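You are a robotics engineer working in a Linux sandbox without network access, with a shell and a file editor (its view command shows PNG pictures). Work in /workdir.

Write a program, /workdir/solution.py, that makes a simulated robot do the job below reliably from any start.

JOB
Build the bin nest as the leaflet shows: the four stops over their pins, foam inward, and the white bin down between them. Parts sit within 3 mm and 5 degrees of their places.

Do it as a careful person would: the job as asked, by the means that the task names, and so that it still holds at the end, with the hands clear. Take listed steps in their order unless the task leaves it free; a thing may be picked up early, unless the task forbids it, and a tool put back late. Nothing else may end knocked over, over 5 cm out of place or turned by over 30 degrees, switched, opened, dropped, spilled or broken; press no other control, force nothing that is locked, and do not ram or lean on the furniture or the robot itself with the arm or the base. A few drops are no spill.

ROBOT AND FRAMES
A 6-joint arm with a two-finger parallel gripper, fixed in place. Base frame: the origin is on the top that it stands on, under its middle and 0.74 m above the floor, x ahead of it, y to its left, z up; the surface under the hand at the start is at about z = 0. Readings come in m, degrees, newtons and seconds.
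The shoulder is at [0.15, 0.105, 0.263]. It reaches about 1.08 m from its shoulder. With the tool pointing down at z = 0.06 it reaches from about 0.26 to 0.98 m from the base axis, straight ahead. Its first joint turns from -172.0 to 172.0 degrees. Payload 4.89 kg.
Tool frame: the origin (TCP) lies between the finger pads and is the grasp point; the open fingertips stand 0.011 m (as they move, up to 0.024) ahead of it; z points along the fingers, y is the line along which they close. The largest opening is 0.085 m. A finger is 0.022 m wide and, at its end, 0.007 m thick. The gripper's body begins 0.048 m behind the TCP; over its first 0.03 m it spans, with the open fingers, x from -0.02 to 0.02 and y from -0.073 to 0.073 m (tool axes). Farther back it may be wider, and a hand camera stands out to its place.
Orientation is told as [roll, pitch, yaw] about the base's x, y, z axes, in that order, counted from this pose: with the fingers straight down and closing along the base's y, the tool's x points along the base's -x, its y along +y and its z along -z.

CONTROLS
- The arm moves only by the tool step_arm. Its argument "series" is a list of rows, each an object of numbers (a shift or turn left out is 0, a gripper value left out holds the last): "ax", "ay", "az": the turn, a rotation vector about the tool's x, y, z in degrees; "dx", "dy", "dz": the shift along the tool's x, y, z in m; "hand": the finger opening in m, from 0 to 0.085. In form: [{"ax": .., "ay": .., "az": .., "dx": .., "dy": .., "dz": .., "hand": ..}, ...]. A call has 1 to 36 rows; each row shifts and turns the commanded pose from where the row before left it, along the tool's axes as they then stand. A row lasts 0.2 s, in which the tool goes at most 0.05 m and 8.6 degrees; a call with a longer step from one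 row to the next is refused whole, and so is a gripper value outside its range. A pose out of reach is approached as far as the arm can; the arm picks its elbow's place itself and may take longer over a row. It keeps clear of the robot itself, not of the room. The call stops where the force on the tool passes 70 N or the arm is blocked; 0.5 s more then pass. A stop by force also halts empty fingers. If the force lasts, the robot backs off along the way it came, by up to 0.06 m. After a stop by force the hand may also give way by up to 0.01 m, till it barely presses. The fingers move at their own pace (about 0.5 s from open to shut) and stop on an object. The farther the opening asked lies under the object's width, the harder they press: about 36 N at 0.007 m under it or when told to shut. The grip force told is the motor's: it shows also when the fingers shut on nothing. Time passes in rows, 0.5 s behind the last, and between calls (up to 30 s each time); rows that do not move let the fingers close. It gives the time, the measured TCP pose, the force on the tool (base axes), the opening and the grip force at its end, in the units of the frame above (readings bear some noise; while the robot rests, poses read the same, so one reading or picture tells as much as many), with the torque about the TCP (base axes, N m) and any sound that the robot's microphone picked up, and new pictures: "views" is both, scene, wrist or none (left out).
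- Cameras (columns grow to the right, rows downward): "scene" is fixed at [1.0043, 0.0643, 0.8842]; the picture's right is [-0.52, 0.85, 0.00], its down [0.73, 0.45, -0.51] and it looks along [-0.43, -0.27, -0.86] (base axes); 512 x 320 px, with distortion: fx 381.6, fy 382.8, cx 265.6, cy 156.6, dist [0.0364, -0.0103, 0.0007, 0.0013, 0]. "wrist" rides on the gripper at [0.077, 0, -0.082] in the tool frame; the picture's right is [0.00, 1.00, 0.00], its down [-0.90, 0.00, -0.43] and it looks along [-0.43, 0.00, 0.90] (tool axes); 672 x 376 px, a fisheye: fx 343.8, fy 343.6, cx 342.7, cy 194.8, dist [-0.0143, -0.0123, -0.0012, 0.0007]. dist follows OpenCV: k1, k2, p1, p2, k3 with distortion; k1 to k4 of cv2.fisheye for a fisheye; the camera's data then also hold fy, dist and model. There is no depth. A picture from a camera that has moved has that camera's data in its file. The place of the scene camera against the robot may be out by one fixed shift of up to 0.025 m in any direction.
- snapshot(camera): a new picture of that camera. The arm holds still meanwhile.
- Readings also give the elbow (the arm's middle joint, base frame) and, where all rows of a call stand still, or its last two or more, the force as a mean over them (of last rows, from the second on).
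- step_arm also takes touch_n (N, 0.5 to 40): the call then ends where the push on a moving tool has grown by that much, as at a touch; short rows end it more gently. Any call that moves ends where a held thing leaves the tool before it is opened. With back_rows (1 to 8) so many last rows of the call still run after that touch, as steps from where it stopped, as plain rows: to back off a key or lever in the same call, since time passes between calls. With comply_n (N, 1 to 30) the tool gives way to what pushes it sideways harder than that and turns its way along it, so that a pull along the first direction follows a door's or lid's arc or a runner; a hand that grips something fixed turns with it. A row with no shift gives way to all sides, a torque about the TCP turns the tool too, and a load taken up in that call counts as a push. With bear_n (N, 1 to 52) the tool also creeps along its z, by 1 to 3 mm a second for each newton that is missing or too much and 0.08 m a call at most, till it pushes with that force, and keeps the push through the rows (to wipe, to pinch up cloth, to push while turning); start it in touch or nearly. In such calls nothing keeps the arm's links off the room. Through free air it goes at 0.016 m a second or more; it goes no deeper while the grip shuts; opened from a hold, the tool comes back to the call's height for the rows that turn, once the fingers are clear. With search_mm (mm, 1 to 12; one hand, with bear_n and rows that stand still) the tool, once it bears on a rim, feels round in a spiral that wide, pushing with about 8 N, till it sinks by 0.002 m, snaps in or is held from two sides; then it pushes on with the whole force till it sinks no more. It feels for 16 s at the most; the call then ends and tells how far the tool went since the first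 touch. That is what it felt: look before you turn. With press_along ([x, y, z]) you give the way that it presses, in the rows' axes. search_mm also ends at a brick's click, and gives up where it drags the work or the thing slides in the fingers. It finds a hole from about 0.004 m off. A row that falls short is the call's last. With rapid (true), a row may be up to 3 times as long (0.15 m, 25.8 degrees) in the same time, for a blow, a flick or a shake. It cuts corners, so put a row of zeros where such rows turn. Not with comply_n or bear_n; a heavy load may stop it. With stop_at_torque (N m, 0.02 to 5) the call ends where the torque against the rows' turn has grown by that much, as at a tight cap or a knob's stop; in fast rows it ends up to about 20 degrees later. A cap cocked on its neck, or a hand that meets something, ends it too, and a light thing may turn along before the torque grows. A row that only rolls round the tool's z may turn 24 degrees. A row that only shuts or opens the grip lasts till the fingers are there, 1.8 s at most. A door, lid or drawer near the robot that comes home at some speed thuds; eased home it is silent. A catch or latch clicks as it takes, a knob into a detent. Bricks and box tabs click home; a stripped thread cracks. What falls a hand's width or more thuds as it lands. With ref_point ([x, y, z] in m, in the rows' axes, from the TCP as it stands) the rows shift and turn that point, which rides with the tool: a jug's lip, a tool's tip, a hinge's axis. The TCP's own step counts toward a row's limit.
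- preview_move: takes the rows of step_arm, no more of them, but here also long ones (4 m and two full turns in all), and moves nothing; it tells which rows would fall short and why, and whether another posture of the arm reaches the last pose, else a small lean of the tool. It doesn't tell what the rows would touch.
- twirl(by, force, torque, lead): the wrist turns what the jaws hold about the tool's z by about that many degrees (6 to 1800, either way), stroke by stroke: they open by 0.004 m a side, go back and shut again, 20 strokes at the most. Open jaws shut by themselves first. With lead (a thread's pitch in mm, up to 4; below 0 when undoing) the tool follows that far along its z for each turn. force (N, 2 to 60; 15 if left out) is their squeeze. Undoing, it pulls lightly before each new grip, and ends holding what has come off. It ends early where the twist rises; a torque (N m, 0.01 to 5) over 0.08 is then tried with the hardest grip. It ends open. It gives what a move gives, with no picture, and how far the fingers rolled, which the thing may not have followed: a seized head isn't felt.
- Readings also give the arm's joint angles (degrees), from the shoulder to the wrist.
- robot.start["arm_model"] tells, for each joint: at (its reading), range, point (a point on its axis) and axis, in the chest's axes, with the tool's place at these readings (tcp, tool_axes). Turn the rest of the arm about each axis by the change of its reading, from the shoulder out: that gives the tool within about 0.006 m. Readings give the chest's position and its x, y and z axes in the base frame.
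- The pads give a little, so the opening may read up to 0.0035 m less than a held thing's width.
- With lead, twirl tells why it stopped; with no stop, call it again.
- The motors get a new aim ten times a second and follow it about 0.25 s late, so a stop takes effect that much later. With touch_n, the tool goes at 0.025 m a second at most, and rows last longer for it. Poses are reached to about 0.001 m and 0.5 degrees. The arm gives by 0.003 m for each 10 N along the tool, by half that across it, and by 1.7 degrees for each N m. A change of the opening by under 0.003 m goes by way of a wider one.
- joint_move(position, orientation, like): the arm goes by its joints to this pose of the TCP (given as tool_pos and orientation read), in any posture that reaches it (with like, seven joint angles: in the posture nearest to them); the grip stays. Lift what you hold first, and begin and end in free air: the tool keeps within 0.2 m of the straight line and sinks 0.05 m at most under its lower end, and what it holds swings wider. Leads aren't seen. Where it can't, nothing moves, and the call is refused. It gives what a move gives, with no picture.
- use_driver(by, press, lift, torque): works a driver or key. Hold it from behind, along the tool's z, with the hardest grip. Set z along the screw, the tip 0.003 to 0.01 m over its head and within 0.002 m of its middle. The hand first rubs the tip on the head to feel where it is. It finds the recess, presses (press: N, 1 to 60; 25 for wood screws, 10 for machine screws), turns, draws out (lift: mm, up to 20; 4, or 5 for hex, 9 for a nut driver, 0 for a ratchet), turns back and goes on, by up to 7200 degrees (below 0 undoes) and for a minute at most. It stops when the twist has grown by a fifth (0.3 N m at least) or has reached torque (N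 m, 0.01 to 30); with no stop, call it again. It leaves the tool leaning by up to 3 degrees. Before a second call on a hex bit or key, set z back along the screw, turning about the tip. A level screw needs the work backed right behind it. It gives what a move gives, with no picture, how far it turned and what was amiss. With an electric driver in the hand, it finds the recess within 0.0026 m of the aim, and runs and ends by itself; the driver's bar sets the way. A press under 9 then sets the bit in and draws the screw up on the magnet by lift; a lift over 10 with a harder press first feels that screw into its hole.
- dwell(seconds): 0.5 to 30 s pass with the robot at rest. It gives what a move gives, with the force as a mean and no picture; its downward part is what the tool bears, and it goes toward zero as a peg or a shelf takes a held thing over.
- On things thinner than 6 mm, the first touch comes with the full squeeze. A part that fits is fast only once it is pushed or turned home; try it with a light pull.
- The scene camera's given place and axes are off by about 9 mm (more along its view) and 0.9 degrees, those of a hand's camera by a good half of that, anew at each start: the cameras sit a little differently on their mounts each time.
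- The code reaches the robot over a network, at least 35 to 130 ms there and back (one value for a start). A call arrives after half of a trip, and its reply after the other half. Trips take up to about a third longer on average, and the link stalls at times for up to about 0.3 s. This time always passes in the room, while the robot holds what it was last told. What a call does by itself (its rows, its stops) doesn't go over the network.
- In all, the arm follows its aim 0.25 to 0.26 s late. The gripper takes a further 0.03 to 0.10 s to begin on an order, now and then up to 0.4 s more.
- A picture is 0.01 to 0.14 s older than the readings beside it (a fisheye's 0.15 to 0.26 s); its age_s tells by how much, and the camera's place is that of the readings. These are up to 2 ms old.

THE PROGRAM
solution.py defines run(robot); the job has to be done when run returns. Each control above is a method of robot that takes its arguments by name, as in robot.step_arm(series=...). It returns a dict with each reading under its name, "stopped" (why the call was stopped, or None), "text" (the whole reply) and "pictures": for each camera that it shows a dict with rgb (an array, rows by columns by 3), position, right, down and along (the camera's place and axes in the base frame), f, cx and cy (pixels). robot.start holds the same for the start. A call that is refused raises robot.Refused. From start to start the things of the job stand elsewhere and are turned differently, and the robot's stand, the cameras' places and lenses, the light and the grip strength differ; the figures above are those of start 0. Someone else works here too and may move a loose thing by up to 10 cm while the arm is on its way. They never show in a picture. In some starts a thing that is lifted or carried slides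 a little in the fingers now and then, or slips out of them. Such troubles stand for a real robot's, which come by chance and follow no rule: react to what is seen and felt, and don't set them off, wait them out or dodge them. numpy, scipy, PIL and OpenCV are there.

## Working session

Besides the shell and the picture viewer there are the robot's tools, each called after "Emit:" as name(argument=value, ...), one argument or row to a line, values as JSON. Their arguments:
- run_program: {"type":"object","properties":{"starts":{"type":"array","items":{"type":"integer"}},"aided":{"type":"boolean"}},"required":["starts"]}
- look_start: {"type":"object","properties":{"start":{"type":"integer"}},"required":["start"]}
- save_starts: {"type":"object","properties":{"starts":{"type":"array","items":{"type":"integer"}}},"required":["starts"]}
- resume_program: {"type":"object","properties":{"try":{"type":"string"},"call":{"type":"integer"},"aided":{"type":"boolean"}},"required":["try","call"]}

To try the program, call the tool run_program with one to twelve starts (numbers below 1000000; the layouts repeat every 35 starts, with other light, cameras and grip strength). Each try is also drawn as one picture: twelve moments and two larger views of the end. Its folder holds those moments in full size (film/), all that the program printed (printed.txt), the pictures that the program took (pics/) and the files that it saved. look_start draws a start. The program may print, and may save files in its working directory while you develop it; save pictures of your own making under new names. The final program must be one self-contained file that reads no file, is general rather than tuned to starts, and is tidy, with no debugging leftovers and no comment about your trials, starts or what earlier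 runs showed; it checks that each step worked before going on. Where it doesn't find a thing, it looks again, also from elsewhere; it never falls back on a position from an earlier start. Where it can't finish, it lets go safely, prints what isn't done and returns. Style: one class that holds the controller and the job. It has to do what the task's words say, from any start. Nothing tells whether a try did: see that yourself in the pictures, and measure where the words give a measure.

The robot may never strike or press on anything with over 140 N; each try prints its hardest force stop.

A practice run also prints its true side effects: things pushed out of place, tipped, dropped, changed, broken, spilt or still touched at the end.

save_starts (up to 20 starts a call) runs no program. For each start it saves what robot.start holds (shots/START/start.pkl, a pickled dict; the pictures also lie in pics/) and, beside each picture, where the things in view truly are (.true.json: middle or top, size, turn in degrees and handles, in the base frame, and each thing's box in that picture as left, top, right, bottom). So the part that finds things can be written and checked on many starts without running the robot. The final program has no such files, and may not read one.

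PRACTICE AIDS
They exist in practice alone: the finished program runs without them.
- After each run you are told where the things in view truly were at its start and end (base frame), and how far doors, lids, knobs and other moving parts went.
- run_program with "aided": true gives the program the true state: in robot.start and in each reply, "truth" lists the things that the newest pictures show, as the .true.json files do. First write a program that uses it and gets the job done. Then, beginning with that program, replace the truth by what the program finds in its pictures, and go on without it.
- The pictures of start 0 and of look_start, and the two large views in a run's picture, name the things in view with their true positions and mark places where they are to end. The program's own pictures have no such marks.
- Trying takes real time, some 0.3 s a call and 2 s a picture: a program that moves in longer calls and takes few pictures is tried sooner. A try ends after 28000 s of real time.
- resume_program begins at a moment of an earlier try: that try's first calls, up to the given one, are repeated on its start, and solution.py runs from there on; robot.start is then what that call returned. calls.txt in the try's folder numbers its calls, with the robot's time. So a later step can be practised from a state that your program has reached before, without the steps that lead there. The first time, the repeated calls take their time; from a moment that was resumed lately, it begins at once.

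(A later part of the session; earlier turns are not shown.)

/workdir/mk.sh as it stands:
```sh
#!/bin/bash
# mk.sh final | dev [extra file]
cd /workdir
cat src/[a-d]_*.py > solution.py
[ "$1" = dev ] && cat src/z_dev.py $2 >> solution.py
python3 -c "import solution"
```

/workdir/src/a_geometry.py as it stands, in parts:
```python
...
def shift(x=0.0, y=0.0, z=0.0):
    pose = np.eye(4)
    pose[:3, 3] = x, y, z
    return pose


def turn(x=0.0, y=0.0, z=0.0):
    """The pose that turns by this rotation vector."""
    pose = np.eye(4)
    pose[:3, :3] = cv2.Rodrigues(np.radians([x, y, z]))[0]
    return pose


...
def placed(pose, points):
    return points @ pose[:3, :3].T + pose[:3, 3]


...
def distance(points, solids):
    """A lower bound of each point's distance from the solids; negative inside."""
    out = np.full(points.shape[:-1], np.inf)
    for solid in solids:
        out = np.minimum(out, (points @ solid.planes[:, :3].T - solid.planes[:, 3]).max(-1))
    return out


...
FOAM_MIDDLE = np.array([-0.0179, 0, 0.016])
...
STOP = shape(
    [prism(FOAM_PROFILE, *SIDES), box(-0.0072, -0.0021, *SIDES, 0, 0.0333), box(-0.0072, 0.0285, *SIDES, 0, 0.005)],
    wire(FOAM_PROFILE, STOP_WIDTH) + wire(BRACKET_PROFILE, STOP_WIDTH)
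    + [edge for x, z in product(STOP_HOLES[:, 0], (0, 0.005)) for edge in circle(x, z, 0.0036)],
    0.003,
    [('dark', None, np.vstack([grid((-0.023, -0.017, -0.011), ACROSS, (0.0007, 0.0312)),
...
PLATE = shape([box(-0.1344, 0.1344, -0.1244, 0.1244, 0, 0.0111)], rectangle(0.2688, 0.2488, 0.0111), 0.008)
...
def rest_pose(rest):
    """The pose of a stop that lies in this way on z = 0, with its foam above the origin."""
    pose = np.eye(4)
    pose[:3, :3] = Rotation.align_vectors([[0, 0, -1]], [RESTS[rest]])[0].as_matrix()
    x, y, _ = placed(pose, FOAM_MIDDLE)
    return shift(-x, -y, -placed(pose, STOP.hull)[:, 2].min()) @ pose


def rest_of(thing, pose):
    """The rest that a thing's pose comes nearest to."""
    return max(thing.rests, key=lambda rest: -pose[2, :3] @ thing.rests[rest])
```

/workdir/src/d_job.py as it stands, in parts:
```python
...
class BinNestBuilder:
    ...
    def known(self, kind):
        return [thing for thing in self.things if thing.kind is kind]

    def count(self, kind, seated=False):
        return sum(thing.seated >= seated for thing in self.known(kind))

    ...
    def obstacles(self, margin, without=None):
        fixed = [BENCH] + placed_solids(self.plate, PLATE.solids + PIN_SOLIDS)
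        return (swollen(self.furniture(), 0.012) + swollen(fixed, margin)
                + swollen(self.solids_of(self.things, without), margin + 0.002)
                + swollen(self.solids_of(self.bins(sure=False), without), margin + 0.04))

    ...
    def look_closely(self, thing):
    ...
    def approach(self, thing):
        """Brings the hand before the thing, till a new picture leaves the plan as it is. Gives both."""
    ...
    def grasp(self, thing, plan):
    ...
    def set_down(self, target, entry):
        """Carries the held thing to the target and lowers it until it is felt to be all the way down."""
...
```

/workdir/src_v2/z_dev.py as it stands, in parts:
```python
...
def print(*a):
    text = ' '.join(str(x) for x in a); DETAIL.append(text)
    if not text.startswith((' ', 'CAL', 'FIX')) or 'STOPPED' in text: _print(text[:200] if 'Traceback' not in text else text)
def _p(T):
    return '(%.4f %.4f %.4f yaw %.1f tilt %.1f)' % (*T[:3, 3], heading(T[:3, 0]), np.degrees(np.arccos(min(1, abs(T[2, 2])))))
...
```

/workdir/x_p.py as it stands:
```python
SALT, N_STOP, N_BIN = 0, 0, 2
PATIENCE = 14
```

```bash
cd /workdir && for s in 17 18 19 20 21; do echo == $s; grep -n -A14 -E 'Setback: (TEST|the bin)' runs/018_start$s/detail.txt | grep -E 'Setback|add bin|rej|plan|TOUCH|held' | cut -c1-190; done; echo; grep -B14 -A22 'did not get hold' runs/018_start17/detail.txt | cut -c1-200
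```

```text
== 17
127:Setback: TEST DROP bin at call 120 (0.0117 -0.0029 0.0520 yaw -178.2 tilt 0.0).
129-    add bin pic 26 q0.80 d0.28 upright (0.5672 -0.2943 0.0372 yaw 1.3 tilt 16.5)  ERR 0.5 0.2 0.8 yaw 0.3 (true tilt 17)
131-  plan cost 23 grip 0 w0.0060 back 0.0120 open 0.032 tool (0.5528 -0.3371 0.1118 yaw 1.3 tilt 16.5) roll 132 -> (0.5501 -0.2895 0.0120 yaw -0.0 tilt 0.0) entry 0.034 [0.2s]
133-    add bin pic 27 q0.74 d0.24 upright (0.5670 -0.2950 0.0375 yaw 1.4 tilt 16.6)  ERR 0.4 -0.2 1.1 yaw 0.4 (true tilt 17)
134-  plan cost 20 grip 0 w0.0060 back 0.0120 open 0.032 tool (0.5527 -0.3373 0.1124 yaw 1.4 tilt 16.6) roll 132 -> (0.5501 -0.2895 0.0120 yaw -0.0 tilt 0.0) entry 0.034 [0.1s]
136:Setback: TEST DROP bin at call 133 (0.0895 0.0447 0.0520 yaw -166.6 tilt 0.0).
139-    add bin pic 29 q0.75 d0.28 upright (0.6423 -0.2431 0.0381 yaw 17.5 tilt 17.8)  ERR 0.2 0.3 0.5 yaw 0.5 (true tilt 18)
142-  plan cost 28 grip 0 w0.0060 back 0.0120 open 0.032 tool (0.6368 -0.1752 0.0925 yaw -162.5 tilt 17.8) roll -41 -> (0.5501 -0.2895 0.0120 yaw -0.0 tilt 0.0) entry 0.034 [0.1s]
144-    add bin pic 31 q0.80 d0.24 upright (0.6420 -0.2425 0.0384 yaw 17.4 tilt 18.0)  ERR -0.0 0.9 0.8 yaw 0.4 (true tilt 18)
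145-  plan cost 24 grip 0 w0.0060 back 0.0120 open 0.032 tool (0.6368 -0.1746 0.0930 yaw -162.6 tilt 18.0) roll -41 -> (0.5501 -0.2895 0.0120 yaw -0.0 tilt 0.0) entry 0.034 [0.1s]
148-    held q0.65 moved [0.85 1.01 0.4 ] turn [-0.7  0.3 -0.1] ERR 0.2 0.9 0.2 yaw -0.2 (true tilt 18)
150-    held q0.62 moved [ 0.09  0.04 -0.04] turn [-0.1  0.2 -0.1] ERR 0.3 0.3 0.0 yaw -0.2 (true tilt 1)
== 18
144:Setback: the bin slipped out of the fingers.
147-    add bin pic 29 q0.77 d0.31 upright (0.3596 -0.8478 0.0005 yaw 68.7 tilt 0.3)  ERR -0.5 0.0 0.5 yaw -0.3 (true tilt 0)
154-  plan cost 8 grip 0 w0.0060 back 0.0120 open 0.032 tool (0.3815 -0.7918 0.0668 yaw 158.7 tilt 0.3) roll -56 -> (0.2898 -0.5500 0.0120 yaw 90.0 tilt 0.0) entry 0.034 [0.1s]
156-    add bin pic 31 q0.82 d0.23 upright (0.3595 -0.8479 0.0003 yaw 68.6 tilt 0.2)  ERR -0.4 0.2 0.3 yaw -0.4 (true tilt 0)
157-    rej stop pic 31 q0.24 d0.22 right side (0.3776 -0.6896 0.0151 yaw 177.5 tilt 83.1)  ERR 88.2 -29.8 -11.8 yaw -92.5 (true tilt 1)
158-    rej stop pic 31 q0.07 d0.23 right side (0.4200 -0.8110 0.0143 yaw -111.4 tilt 90.0)  ERR 114.2 -161.8 -14.7 yaw -21.4 (true tilt 1)
161:Setback: TEST DROP bin at call 153 (-0.0011 0.0120 0.0520 yaw -4.9 tilt 0.0).
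163-    add bin pic 32 q0.81 d0.28 upright (0.2760 -0.5501 0.0297 yaw 88.5 tilt 16.5)  ERR -0.6 0.4 1.4 yaw 0.5 (true tilt 16)
165-  plan cost 20 grip 0 w0.0060 back 0.0120 open 0.032 tool (0.2964 -0.4906 0.0935 yaw 178.6 tilt 16.5) roll -69 -> (0.2898 -0.5500 0.0120 yaw 90.0 tilt 0.0) entry 0.034 [0.1s]
167-    add bin pic 33 q0.84 d0.23 upright (0.2763 -0.5502 0.0294 yaw 88.4 tilt 16.6)  ERR -0.3 0.5 1.1 yaw 0.4 (true tilt 16)
168-  plan cost 20 grip 0 w0.0060 back 0.0120 open 0.032 tool (0.2968 -0.4904 0.0928 yaw 178.4 tilt 16.6) roll -69 -> (0.2898 -0.5500 0.0120 yaw 90.0 tilt 0.0) entry 0.034 [0.1s]
171-    held q0.75 moved [0.39 1.09 1.05] turn [-0.9  0.  -0.1] ERR 0.0 0.8 1.2 yaw -0.0 (true tilt 16)
173-    held q0.71 moved [0.   0.05 0.15] turn [-0.  -0.1  0. ] ERR -0.4 0.8 0.7 yaw -0.1 (true tilt 1)
175-  NOTOUCH call 168 off [0.6 0.9 0.1] [0.2, 0.0, -2.7]
== 19
187:Setback: the bin slipped out of the fingers.
190-    add bin pic 39 q0.79 d0.30 upright (0.2812 -0.3500 -0.0005 yaw 11.6 tilt 0.3)  ERR 1.0 -1.0 -0.5 yaw 0.6 (true tilt 0)
197-  plan cost 8 grip 0 w0.0060 back 0.0120 open 0.032 tool (0.2215 -0.3622 0.0652 yaw 101.6 tilt 0.3) roll -8 -> (0.5506 -0.2899 0.0120 yaw 0.5 tilt 0.0) entry 0.034 [0.1s]
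199-    add bin pic 41 q0.82 d0.23 upright (0.2794 -0.3491 0.0003 yaw 11.5 tilt 0.2)  ERR -0.7 -0.1 0.3 yaw 0.5 (true tilt 0)
200-  plan cost 7 grip 0 w0.0060 back 0.0120 open 0.032 tool (0.2199 -0.3612 0.0662 yaw 101.5 tilt 0.2) roll -8 -> (0.5506 -0.2899 0.0120 yaw 0.5 tilt 0.0) entry 0.034 [0.0s]
203:Setback: the bin slipped out of the fingers.
206-    add bin pic 43 q0.85 d0.30 upright (0.2849 -0.3437 -0.0003 yaw -164.2 tilt 0.1)  ERR 1.0 -0.7 -0.3 yaw 0.8 (true tilt 0)
213-  plan cost 8 grip 0 w0.0060 back 0.0120 open 0.032 tool (0.3005 -0.3986 0.0657 yaw -164.2 tilt 0.1) roll -91 -> (0.5506 -0.2899 0.0120 yaw -179.5 tilt 0.0) entry 0.034 [0.0s]
215-    add bin pic 45 q0.79 d0.23 upright (0.2850 -0.3436 0.0002 yaw -164.1 tilt 0.2)  ERR 1.1 -0.6 0.2 yaw 0.9 (true tilt 0)
216-  plan cost 7 grip 0 w0.0060 back 0.0120 open 0.032 tool (0.3009 -0.3985 0.0661 yaw -164.1 tilt 0.2) roll -91 -> (0.5506 -0.2899 0.0120 yaw -179.5 tilt 0.0) entry 0.034 [0.1s]
== 20
140:Setback: TEST DROP bin at call 134 (-0.0023 -0.0118 0.0520 yaw -177.9 tilt 0.0).
142-    add bin pic 31 q0.82 d0.28 upright (0.6044 -0.1782 0.0363 yaw 137.7 tilt 15.8)  ERR 0.5 -0.3 0.1 yaw -0.3 (true tilt 16)
144-  plan cost 22 grip 0 w0.0060 back 0.0120 open 0.032 tool (0.6303 -0.2184 0.1120 yaw 49.8 tilt 15.8) roll 95 -> (0.5937 -0.1841 0.0120 yaw 135.0 tilt 0.0) entry 0.034 [0.1s]
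146-    add bin pic 32 q0.84 d0.24 upright (0.6042 -0.1784 0.0365 yaw 137.7 tilt 15.9)  ERR 0.1 -0.5 0.3 yaw -0.3 (true tilt 16)
147-  plan cost 20 grip 0 w0.0060 back 0.0120 open 0.032 tool (0.6298 -0.2186 0.1123 yaw 49.9 tilt 15.9) roll 95 -> (0.5937 -0.1841 0.0120 yaw 135.0 tilt 0.0) entry 0.034 [0.1s]
149:Setback: TEST DROP bin at call 147 (-0.0099 -0.0068 0.0520 yaw -2.1 tilt 0.0).
151-    add bin pic 33 q0.86 d0.28 upright (0.6096 -0.1902 0.0374 yaw 133.4 tilt 16.7)  ERR 0.1 -0.4 0.0 yaw 0.4 (true tilt 17)
153-  plan cost 21 grip 0 w0.0060 back 0.0120 open 0.032 tool (0.5499 -0.1475 0.0887 yaw 45.8 tilt 16.7) roll 100 -> (0.5937 -0.1841 0.0120 yaw 135.0 tilt 0.0) entry 0.034 [0.1s]
155-    add bin pic 34 q0.85 d0.24 upright (0.6096 -0.1899 0.0379 yaw 133.4 tilt 16.6)  ERR 0.2 -0.2 0.5 yaw 0.4 (true tilt 17)
156-  plan cost 20 grip 0 w0.0060 back 0.0120 open 0.032 tool (0.6315 -0.2336 0.1129 yaw 45.8 tilt 16.6) roll 97 -> (0.5937 -0.1841 0.0120 yaw 135.0 tilt 0.0) entry 0.034 [0.1s]
158-    add bin pic 35 q0.83 d0.24 upright (0.6098 -0.1900 0.0375 yaw 133.3 tilt 16.8)  ERR 0.3 -0.2 0.1 yaw 0.3 (true tilt 17)
159-  plan cost 21 grip 0 w0.0060 back 0.0120 open 0.032 tool (0.6315 -0.2336 0.1126 yaw 45.8 tilt 16.8) roll 98 -> (0.5937 -0.1841 0.0120 yaw 135.0 tilt 0.0) entry 0.034 [0.1s]
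162-    held q0.79 moved [0.31 0.43 0.46] turn [-0.2 -0.1 -0. ] ERR -0.1 -0.0 0.4 yaw 0.3 (true tilt 17)
== 21
122:Setback: TEST DROP bin at call 121 (0.0598 -0.0046 0.0520 yaw 1.6 tilt 0.0).
124-    add bin pic 25 q0.84 d0.27 upright (0.6130 -0.1941 0.0449 yaw 2.2 tilt 12.1)  ERR 0.7 0.4 0.2 yaw 0.2 (true tilt 12)
126-  plan cost 15 grip 0 w0.0060 back 0.0120 open 0.032 tool (0.6622 -0.1828 0.1188 yaw -89.1 tilt 12.1) roll -120 -> (0.5501 -0.1898 0.0120 yaw 0.0 tilt 0.0) entry 0.034 [0.1s]
128-    add bin pic 26 q0.82 d0.23 upright (0.6126 -0.1941 0.0451 yaw 2.3 tilt 12.1)  ERR 0.4 0.5 0.4 yaw 0.3 (true tilt 12)
129-  plan cost 15 grip 0 w0.0060 back 0.0120 open 0.032 tool (0.6619 -0.1826 0.1189 yaw -89.0 tilt 12.1) roll -120 -> (0.5501 -0.1898 0.0120 yaw 0.0 tilt 0.0) entry 0.034 [0.1s]
131:Setback: TEST DROP bin at call 135 (-0.0522 -0.0853 0.0520 yaw 11.4 tilt 0.0).
133-    add bin pic 27 q0.80 d0.29 upright (0.5179 -0.2730 0.0389 yaw 11.4 tilt 24.3)  ERR 0.6 0.3 1.0 yaw 0.4 (true tilt 24)
135-  plan cost 34 grip 0 w0.0060 back 0.0120 open 0.032 tool (0.5453 -0.2675 0.1240 yaw -78.6 tilt 24.3) roll -152 -> (0.5501 -0.1898 0.0120 yaw 0.0 tilt 0.0) entry 0.034 [0.1s]
137-    add bin pic 28 q0.77 d0.23 upright (0.5176 -0.2736 0.0389 yaw 11.4 tilt 24.4)  ERR 0.2 -0.0 1.0 yaw 0.4 (true tilt 24)
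138-    rej stop pic 28 q0.29 d0.26 upright (0.4856 -0.3186 0.0001 yaw 102.7 tilt 0.2)  ERR -65.4 -38.7 -11.9 yaw -165.3 (true tilt 0)
139-    rej stop pic 28 q0.14 d0.24 ends (0.4418 -0.3097 0.0230 yaw -20.6 tilt 42.8)  ERR -26.0 -115.6 -18.5 yaw 159.4 (true tilt 1)
140-  plan cost 34 grip 0 w0.0060 back 0.0120 open 0.032 tool (0.5448 -0.2675 0.1240 yaw -78.8 tilt 24.4) roll -152 -> (0.5501 -0.1898 0.0120 yaw 0.0 tilt 0.0) entry 0.034 [0.1s]
143-    held q0.73 moved [-0.44 -0.87  0.04] turn [ 0.7  0.1 -0.1] ERR -0.6 -0.4 0.7 yaw 0.4 (true tilt 25)
145-    held q0.72 moved [-0.08 -0.2   0.09] turn [ 0.3 -0.1  0.1] ERR 0.3 -0.3 0.8 yaw 0.1 (true tilt 0)

  NOTOUCH call 43 off [0.1 0.2 1.3] [-0.4, -0.1, 0.2]
  settle 2 calls miss [-0.2  -0.3  -0.45] ang 0.66
  TOUCH call 46 off [ 0.1 -0.5  4.3] [-0.5, 0.1, 0.2]
  released call 48
 pic 12 call 51 t=124 tool (0.5400 -0.3312 0.1714 yaw 75.1 tilt 20.1)
    plate n1 q0.84 (0.5504 -0.2894 0.0000 yaw 0.1 tilt 0.0) change 0.3 mm 0.10
    add stop pic 12 q0.60 d0.28 upright (0.4572 -0.2891 0.0126 yaw -179.8 tilt 1.5) SEATED ERR 0.6 0.9 0.6 yaw 0.2 (true tilt 1)
    add stop pic 12 q0.59 d0.28 upright (0.5504 -0.1998 0.0126 yaw 89.7 tilt 1.6) SEATED ERR 0.3 0.7 0.6 yaw -0.3 (true tilt 1)
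  plan cost 10 grip 0 w0.0284 back 0.0115 open 0.054 tool (0.3240 -0.1638 0.0271 yaw 0.6 tilt 0.6) roll 122 -> (0.6435 -0.2895 0.0120 yaw -0.0 tilt 0.0) entry 0.012 [0.2s]
 pic 13 call 54 t=130 tool (0.3229 -0.1656 0.0964 yaw 0.8 tilt 0.4)
    add stop pic 13 q0.65 d0.19 upright (0.3348 -0.1640 0.0004 yaw 1.1 tilt 1.3)  ERR 0.4 0.1 0.4 yaw 0.1 (true tilt 1)
    rej stop pic 13 q0.06 d0.30 foam (0.1443 -0.1397 0.0286 yaw 125.2 tilt 90.0)  ERR -173.6 29.7 11.6 yaw 124.2 (true tilt 1)
    rej stop pic 13 q0.08 d0.22 foam (0.3104 -0.3014 0.0286 yaw -171.0 tilt 90.0)  ERR -34.5 -124.3 11.6 yaw -172.0 (true tilt 1)
  plan cost 9 grip 0 w0.0284 back 0.0115 open 0.054 tool (0.3242 -0.1641 0.0272 yaw 1.1 tilt 1.3) roll 121 -> (0.6435 -0.2895 0.0120 yaw -0.0 tilt 0.0) entry 0.012 [0.2s]
Setback: the fingers did not get hold of the stop.
 pic 14 call 63 t=147 tool (0.5068 -0.2894 0.1725 yaw 0.2 tilt 20.1)
    plate n1 q0.85 (0.5503 -0.2900 0.0000 yaw 0.1 tilt 0.0) change 0.5 mm 0.09
    add stop pic 14 q0.72 d0.28 upright (0.4572 -0.2896 0.0124 yaw -179.7 tilt 1.0) SEATED ERR 0.5 0.5 0.4 yaw 0.3 (true tilt 1)
    add stop pic 14 q0.64 d0.28 upright (0.5502 -0.2001 0.0126 yaw 90.1 tilt 1.6) SEATED ERR 0.2 0.4 0.6 yaw 0.1 (true tilt 1)
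    rej stop pic 14 q0.09 d0.33 foam (0.3475 -0.3558 0.0286 yaw 13.0 tilt 90.0)  ERR -100.6 -51.3 -0.4 yaw -167.0 (true tilt 1)
  plan cost 17 grip 0 w0.0284 back 0.0115 open 0.054 tool (0.9155 -0.2107 0.0270 yaw -100.1 tilt 1.1) roll -102 -> (0.5500 -0.3794 0.0120 yaw -90.0 tilt 0.0) entry 0.012 [0.4s]
 pic 15 call 67 t=162 tool (0.9147 -0.2111 0.0983 yaw -100.5 tilt 1.2)
    add stop pic 15 q0.75 d0.19 upright (0.9132 -0.2216 0.0002 yaw -99.4 tilt 3.7)  ERR -0.5 0.4 0.1 yaw 0.6 (true tilt 1)
  plan cost 13 grip 0 w0.0284 back 0.0115 open 0.054 tool (0.9153 -0.2101 0.0265 yaw -99.4 tilt 3.7) roll -102 -> (0.5500 -0.3794 0.0120 yaw -90.0 tilt 0.0) entry 0.012 [0.3s]
  grasped call 72 opening 0.0292
 pic 16 call 73 t=170 tool (0.9152 -0.2097 0.0443 yaw -99.1 tilt 4.1)
    held q0.77 moved [-1.26 -0.03  0.97] turn [ 0.1 -1.9 -0.3] ERR 0.4 0.4 0.4 yaw 0.2 (true tilt 1)
 pic 17 call 75 t=178 tool (0.5497 -0.3692 0.0758 yaw -90.5 tilt 1.5)
    held q0.73 moved [ 0.06  0.04 -0.04] turn [-0.   0.1 -0.1] ERR -0.6 0.2 -0.5 yaw -0.1 (true tilt 1)
    plate n1 q0.65 (0.5497 -0.2899 0.0000 yaw 0.0 tilt 0.0) change 0.6 mm 0.04
  NOTOUCH call 76 off [ 0.2 -0.2 -0.4] [0.2, 0.2, 0.2]
  settle 5 calls miss [0.37 0.07 0.21] ang 0.15
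  TOUCH call 82 off [ 0.1 -0.6  4. ] [0.3, 0.1, 0.0]
  released call 84
 pic 18 call 87 t=194 tool (0.5392 -0.2499 0.1704 yaw -74.9 tilt 20.1)
    add bin pic 18 q0.69 d0.39 upright (0.2699 -0.3460 0.0004 yaw 41.4 tilt 0.1)  ERR 0.8 -0.0 0.4 yaw 0.4 (true tilt 0)
    plate n1 q0.79 (0.5500 -0.2899 0.0000 yaw 0.1 tilt 0.0) change 0.4 mm 0.10
```

View /workdir/runs/018_start19/film.png

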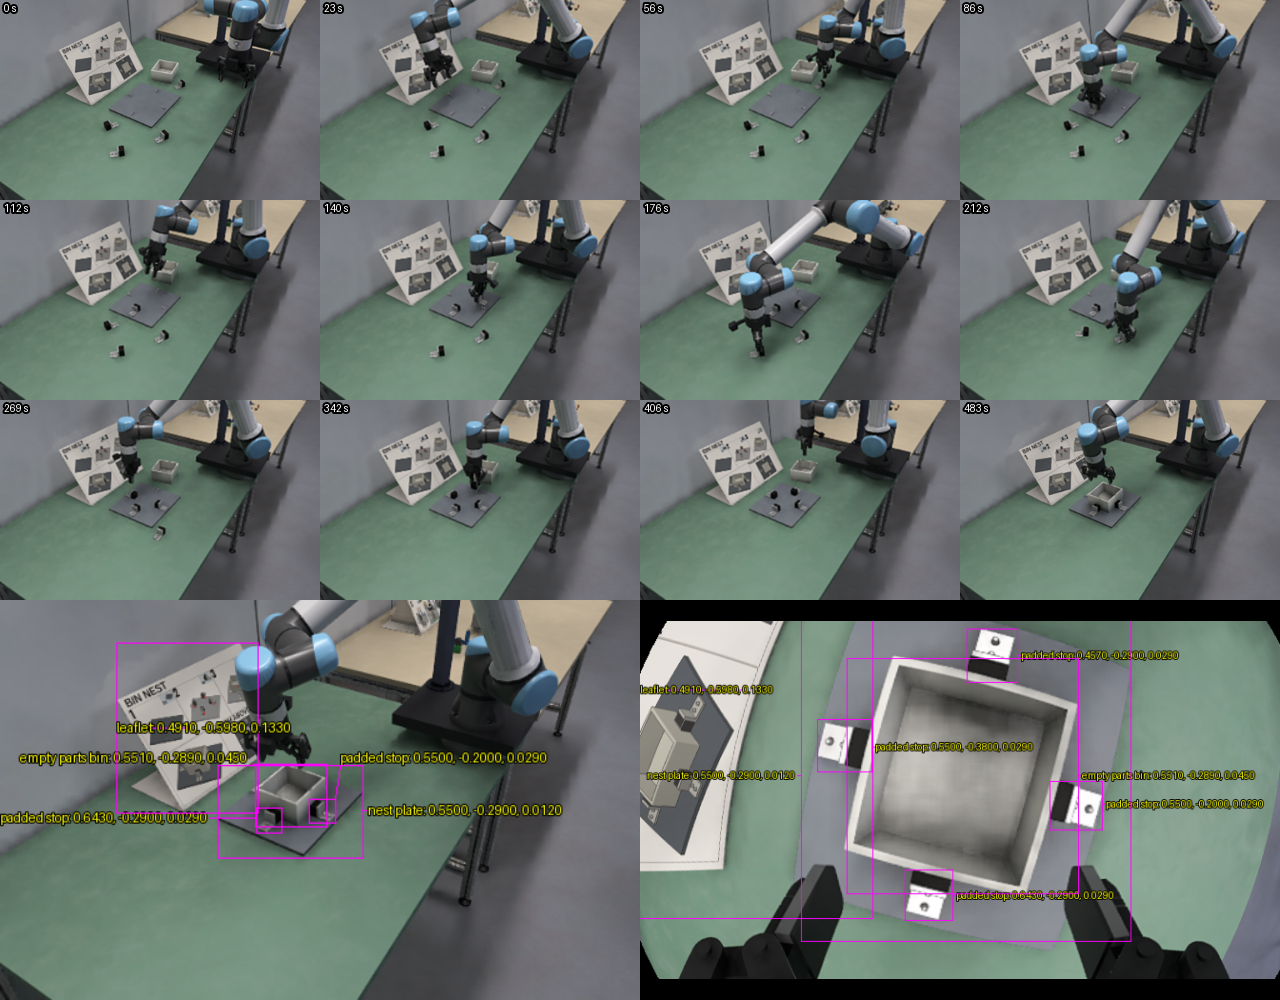

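```bash
cd /workdir && cat > x_rest.py <<'E'
def prelude(b):
    rng = np.random.default_rng(int(b.robot.start['pictures']['scene']['rgb'].sum()) + SALT)
    orig_targets, orig_install, orig_lower = b.targets, b.install_one, b.lower
    goal = rng.choice(GOALS)
    chain = {'foam': ['foam'], 'top': ['foam', 'top'], 'ends': ['ends'], 'side': ['left side']}[goal]
    st = dict(after=rng.integers(0, 4), fails={'stop': N_FAIL, 'bin': N_FAIL}, tries=0)
    def active(): return chain and b.count(STOP, seated=True) >= st['after'] and st['tries'] < 5
    def targets(thing):
        if thing.kind is not STOP or not active(): return orig_targets(thing)
        if 'spots' not in st: st['spots'] = None
        if st['spots'] is None:
            others = b.obstacles(0.012, thing); out = []
            c = placed(thing.pose, FOAM_MIDDLE)
            for _ in range(400):
                xy = c[:2] + rng.normal(0, 0.04, 2); yaw = rng.uniform(0, 360)
                pose = shift(*xy) @ turn(z=yaw) @ rest_pose(chain[0])
                if distance(placed(shift(z=0.013) @ pose, STOP.hull), others).min() > 0 and distance(placed(inv(b.plate) @ pose, STOP.hull), PLATE.solids).min() > 0.002: out.append((rng.uniform(0, 40), pose, 0))
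            st['spots'] = out
        return st['spots']
    def install_one(kind):
        if kind is STOP and active():
            st['tries'] += 1; st['spots'] = None
            loose = [t for t in b.known(STOP) if not t.seated]
            thing = max(loose, key=lambda t: (rest_of(STOP, t.pose) != 'upright', rng.random()))
            thing = b.look_closely(thing)
            thing, plan = b.approach(thing); b.grasp(thing, plan); b.set_down(plan.target, 0)
            print('TEST LAID', chain.pop(0), 'call', b.calls, _p(plan.target)); return
        orig_install(kind)
    def lower(g, force):
        k = b.held.kind.name
        if force == 10 and st['fails'][k] and rng.random() < (0.3 if k == 'stop' else 0.6):
            st['fails'][k] -= 1; raise RuntimeError('TEST FAIL lower ' + k)
        return orig_lower(g, force)
    b.targets, b.install_one, b.lower = targets, install_one, lower
E
echo "SALT, GOALS, N_FAIL = 0, ['foam','top','top','ends'], 1
PATIENCE = 20" > x_p.py; ./mk.sh dev "x_rest.py x_p.py"
```

```text
(no output)
```

Emit:
run_program(
  starts=[22,23,24,25,26,27],
  aided=true,
)

```text
start 22: the program ran to its end; ended at 540 s after 241 calls; force stops 0; side effects: none; picture: runs/019_start22/film.png
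truly, at the start (base frame, m): padded stop middle [0.118, 0.751, 0.017], turned -146.0 degrees; padded stop middle [0.276, 0.91, 0.017], turned 25.0 degrees; padded stop middle [0.229, 0.76, 0.017], turned -152.0 degrees; padded stop middle [0.118, 0.365, 0.017], turned 177.0 degrees; empty parts bin middle [0.322, 0.237, 0.033], turned -110.0 degrees; leaflet middle [0.564, 0.58, 0.133], turned -89.0 degrees; nest plate middle [0.29, 0.55, 0.012], turned -90.0 degrees
truly, at the end (base frame, m): padded stop middle [0.29, 0.643, 0.029], turned 90.0 degrees; padded stop middle [0.38, 0.55, 0.029], turned 0.0 degrees; padded stop middle [0.2, 0.55, 0.029], turned -180.0 degrees; padded stop middle [0.29, 0.457, 0.029], turned -90.0 degrees; empty parts bin middle [0.291, 0.551, 0.045], turned -90.0 degrees; nest plate middle [0.29, 0.55, 0.012], turned -90.0 degrees; leaflet middle [0.564, 0.58, 0.133], turned -89.0 degrees
Setback: TEST FAIL lower stop.
   STOPPED 53 stopped in row 16: the held thing left the tool; the commanded pose is now the measured one [0.3, 0.6, -0.6]
Setback: the hand finds no way to take the stop.
TEST LAID foam call 104 (0.0322 0.8218 0.0286 yaw 168.6 tilt 90.0)
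TEST LAID top call 127 (0.0277 0.7765 0.0339 yaw -53.2 tilt 6.5)
The bin nest is built.
END calls 241 pics 53 t=540 cpu 112

start 23: the program ran to its end; ended at 470 s after 203 calls; force stops 0; side effects: none; picture: runs/019_start23/film.png
truly, at the start (base frame, m): padded stop middle [0.743, -0.027, 0.017], turned 80.0 degrees; padded stop middle [0.853, -0.171, 0.017], turned -105.0 degrees; padded stop middle [0.739, -0.284, 0.017], turned 140.0 degrees; padded stop middle [0.324, -0.157, 0.017], turned -40.0 degrees; empty parts bin middle [0.242, -0.308, 0.033], turned -154.0 degrees; leaflet middle [0.478, -0.535, 0.133], turned 178.0 degrees; nest plate middle [0.55, -0.24, 0.012], turned 180.0 degrees
truly, at the end (base frame, m): padded stop middle [0.457, -0.24, 0.029], turned 180.0 degrees; padded stop middle [0.55, -0.33, 0.029], turned -90.0 degrees; padded stop middle [0.55, -0.151, 0.029], turned 90.0 degrees; padded stop middle [0.643, -0.24, 0.029], turned 0.0 degrees; empty parts bin middle [0.55, -0.24, 0.045], turned 180.0 degrees; nest plate middle [0.55, -0.24, 0.012], turned -180.0 degrees; leaflet middle [0.478, -0.535, 0.133], turned 178.0 degrees
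Setback: the hand finds no way to take the stop.
Setback: the hand finds no way to take the stop.
Setback: the hand finds no way to take the stop.
Setback: the hand finds no way to take the stop.
TEST LAID ends call 41 (0.5501 -0.1496 0.0120 yaw 90.1 tilt 0.0)
Setback: TEST FAIL lower stop.
Setback: TEST FAIL lower bin.
The bin nest is built.
END calls 203 pics 50 t=470 cpu 85

start 24: the program ran to its end; ended at 584 s after 276 calls; force stops 0; side effects: none; picture: runs/019_start24/film.png
truly, at the start (base frame, m): padded stop middle [0.62, -0.106, 0.017], turned 180.0 degrees; padded stop middle [0.738, -0.209, 0.017], turned 96.0 degrees; padded stop middle [0.733, -0.336, 0.017], turned -26.0 degrees; padded stop middle [0.311, -0.238, 0.017], turned -3.0 degrees; empty parts bin middle [0.248, -0.396, 0.033], turned -3.0 degrees; leaflet middle [0.469, -0.617, 0.133], turned 175.0 degrees; nest plate middle [0.5, -0.29, 0.012], turned -180.0 degrees
truly, at the end (base frame, m): padded stop middle [0.5, -0.2, 0.029], turned 90.0 degrees; padded stop middle [0.593, -0.29, 0.029], turned 0.0 degrees; padded stop middle [0.5, -0.38, 0.029], turned -90.0 degrees; padded stop middle [0.407, -0.29, 0.029], turned 180.0 degrees; empty parts bin middle [0.501, -0.29, 0.045], turned 0.0 degrees; nest plate middle [0.5, -0.29, 0.012], turned -180.0 degrees; leaflet middle [0.469, -0.617, 0.133], turned 175.0 degrees
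Setback: the stop is not where it was.
TEST LAID foam call 37 (0.5827 -0.1223 0.0286 yaw -135.9 tilt 90.0)
   STOPPED 97 stopped in row 17: the held thing left the tool; the commanded pose is now the measured one [0.0, 0.0, -0.2]
Setback: the stop slipped out of the fingers.
Setback: TEST FAIL lower stop.
Setback: TEST FAIL lower bin.
   STOPPED 229 stopped in row 2: the held thing left the tool; the commanded pose is now the measured one [0.6, 0.8, 0.2]
   STOPPED 243 stopped in row 9: the held thing left the tool; the commanded pose is now the measured one [-0.4, -0.5, 0.0]
Setback: the bin slipped out of the fingers.
The bin nest is built.
END calls 276 pics 61 t=584 cpu 120

start 25: the program ran to its end; ended at 1449 s after 535 calls; force stops 0; side effects: none; picture: runs/019_start25/film.png
truly, at the start (base frame, m): padded stop middle [0.686, -0.079, 0.017], turned -155.0 degrees; padded stop middle [0.856, -0.139, 0.017], turned -46.0 degrees; padded stop middle [0.744, -0.246, 0.017], turned 153.0 degrees; padded stop middle [0.339, -0.229, 0.017], turned -45.0 degrees; empty parts bin middle [0.247, -0.34, 0.033], turned 179.0 degrees; leaflet middle [0.558, -0.589, 0.133], turned 169.0 degrees; nest plate middle [0.55, -0.29, 0.012], turned 180.0 degrees
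truly, at the end (base frame, m): padded stop middle [0.457, -0.29, 0.029], turned 180.0 degrees; padded stop middle [0.55, -0.379, 0.029], turned -90.0 degrees; padded stop middle [0.643, -0.29, 0.029], turned 0.0 degrees; padded stop middle [0.55, -0.2, 0.029], turned 90.0 degrees; empty parts bin middle [0.551, -0.289, 0.045], turned -180.0 degrees; nest plate middle [0.55, -0.29, 0.012], turned -180.0 degrees; leaflet middle [0.558, -0.589, 0.133], turned 169.0 degrees
Setback: the pins are not clearly seen.
   STOPPED 34 stopped in row 13: the held thing left the tool; the commanded pose is now the measured one [0.6, 0.2, 0.8]
Setback: the stop slipped out of the fingers.
Setback: the stop is not where it was.
Setback: the stop is not where it was.
Setback: the stop is not where it was.
Setback: the stop is not where it was.
Setback: the stop is not where it was.
Setback: the stop is not where it was.
Setback: the stop is not where it was.
Setback: the stop is not where it was.
Setback: the stop is not where it was.
Setback: the stop is not where it was.
Setback: the stop is not where it was.
Setback: the stop is not where it was.
Setback: the stop is not where it was.
Setback: the stop is not where it was.
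Setback: the stop is not where it was.
TEST LAID foam call 259 (0.7585 -0.2435 0.0286 yaw 51.1 tilt 90.0)
TEST LAID top call 282 (0.7131 -0.2807 0.0339 yaw -149.9 tilt 6.5)
Setback: the stop is not where it was.
Setback: the stop is not where it was.
Setback: the stop is not where it was.
Setback: the stop is not where it was.
Setback: the stop is not where it was.
Setback: the stop is not where it was.
Setback: the stop is not where it was.
Setback: TEST FAIL lower stop.
Setback: TEST FAIL lower bin.
The bin nest is built.
END calls 535 pics 160 t=1449 cpu 387

start 26: the program ran to its end; ended at 422 s after 195 calls; force stops 0; side effects: none; picture: runs/019_start26/film.png
truly, at the start (base frame, m): padded stop middle [0.101, 0.685, 0.017], turned -87.0 degrees; padded stop middle [0.168, 0.76, 0.017], turned 2.0 degrees; padded stop middle [0.334, 0.818, 0.017], turned -175.0 degrees; padded stop middle [0.076, 0.377, 0.017], turned 51.0 degrees; empty parts bin middle [0.382, 0.267, 0.033], turned -70.0 degrees; leaflet middle [0.586, 0.486, 0.133], turned -87.0 degrees; nest plate middle [0.29, 0.55, 0.012], turned -90.0 degrees
truly, at the end (base frame, m): padded stop middle [0.2, 0.55, 0.029], turned -180.0 degrees; padded stop middle [0.29, 0.457, 0.029], turned -90.0 degrees; padded stop middle [0.29, 0.643, 0.029], turned 90.0 degrees; padded stop middle [0.379, 0.55, 0.029], turned 0.0 degrees; empty parts bin middle [0.288, 0.549, 0.045], turned -90.0 degrees; nest plate middle [0.29, 0.55, 0.012], turned -90.0 degrees; leaflet middle [0.586, 0.486, 0.133], turned -87.0 degrees
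   STOPPED 24 stopped in row 16: the held thing left the tool; the commanded pose is now the measured one [0.0, 0.2, 0.2]
Setback: the stop slipped out of the fingers.
   STOPPED 38 stopped in row 9: the held thing left the tool; the commanded pose is now the measured one [0.2, 0.3, 0.4]
Setback: the stop slipped out of the fingers.
Setback: TEST FAIL lower stop.
Setback: the hand finds no way to take the stop.
Setback: the hand finds no way to take the stop.
Setback: the hand finds no way to take the stop.
Setback: the hand finds no way to take the stop.
TEST LAID foam call 109 (0.2152 0.6209 0.0120 yaw -69.9 tilt 0.0)
The bin nest is built.
END calls 195 pics 49 t=422 cpu 87

start 27: the program ran to its end; ended at 496 s after 237 calls; force stops 0; side effects: none; picture: runs/019_start27/film.png
truly, at the start (base frame, m): padded stop middle [0.414, -0.282, 0.017], turned -6.0 degrees; padded stop middle [0.214, -0.237, 0.017], turned 11.0 degrees; padded stop middle [0.339, -0.094, 0.017], turned 137.0 degrees; padded stop middle [0.813, -0.189, 0.017], turned 162.0 degrees; empty parts bin middle [0.843, -0.018, 0.033], turned -6.0 degrees; leaflet middle [0.524, 0.15, 0.133], turned -4.0 degrees
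truly, at the end (base frame, m): padded stop middle [0.643, -0.111, 0.029], turned 0.0 degrees; padded stop middle [0.55, -0.2, 0.029], turned -90.0 degrees; padded stop middle [0.55, -0.021, 0.029], turned 90.0 degrees; padded stop middle [0.457, -0.11, 0.029], turned 180.0 degrees; empty parts bin middle [0.55, -0.11, 0.045], turned 0.0 degrees; nest plate middle [0.55, -0.11, 0.012], turned 0.0 degrees; leaflet middle [0.524, 0.15, 0.133], turned -4.0 degrees
TEST LAID foam call 37 (0.2255 -0.2734 0.0286 yaw 74.2 tilt 90.0)
Setback: TEST FAIL lower stop.
Setback: TEST FAIL lower bin.
The bin nest is built.
END calls 237 pics 53 t=496 cpu 82
```

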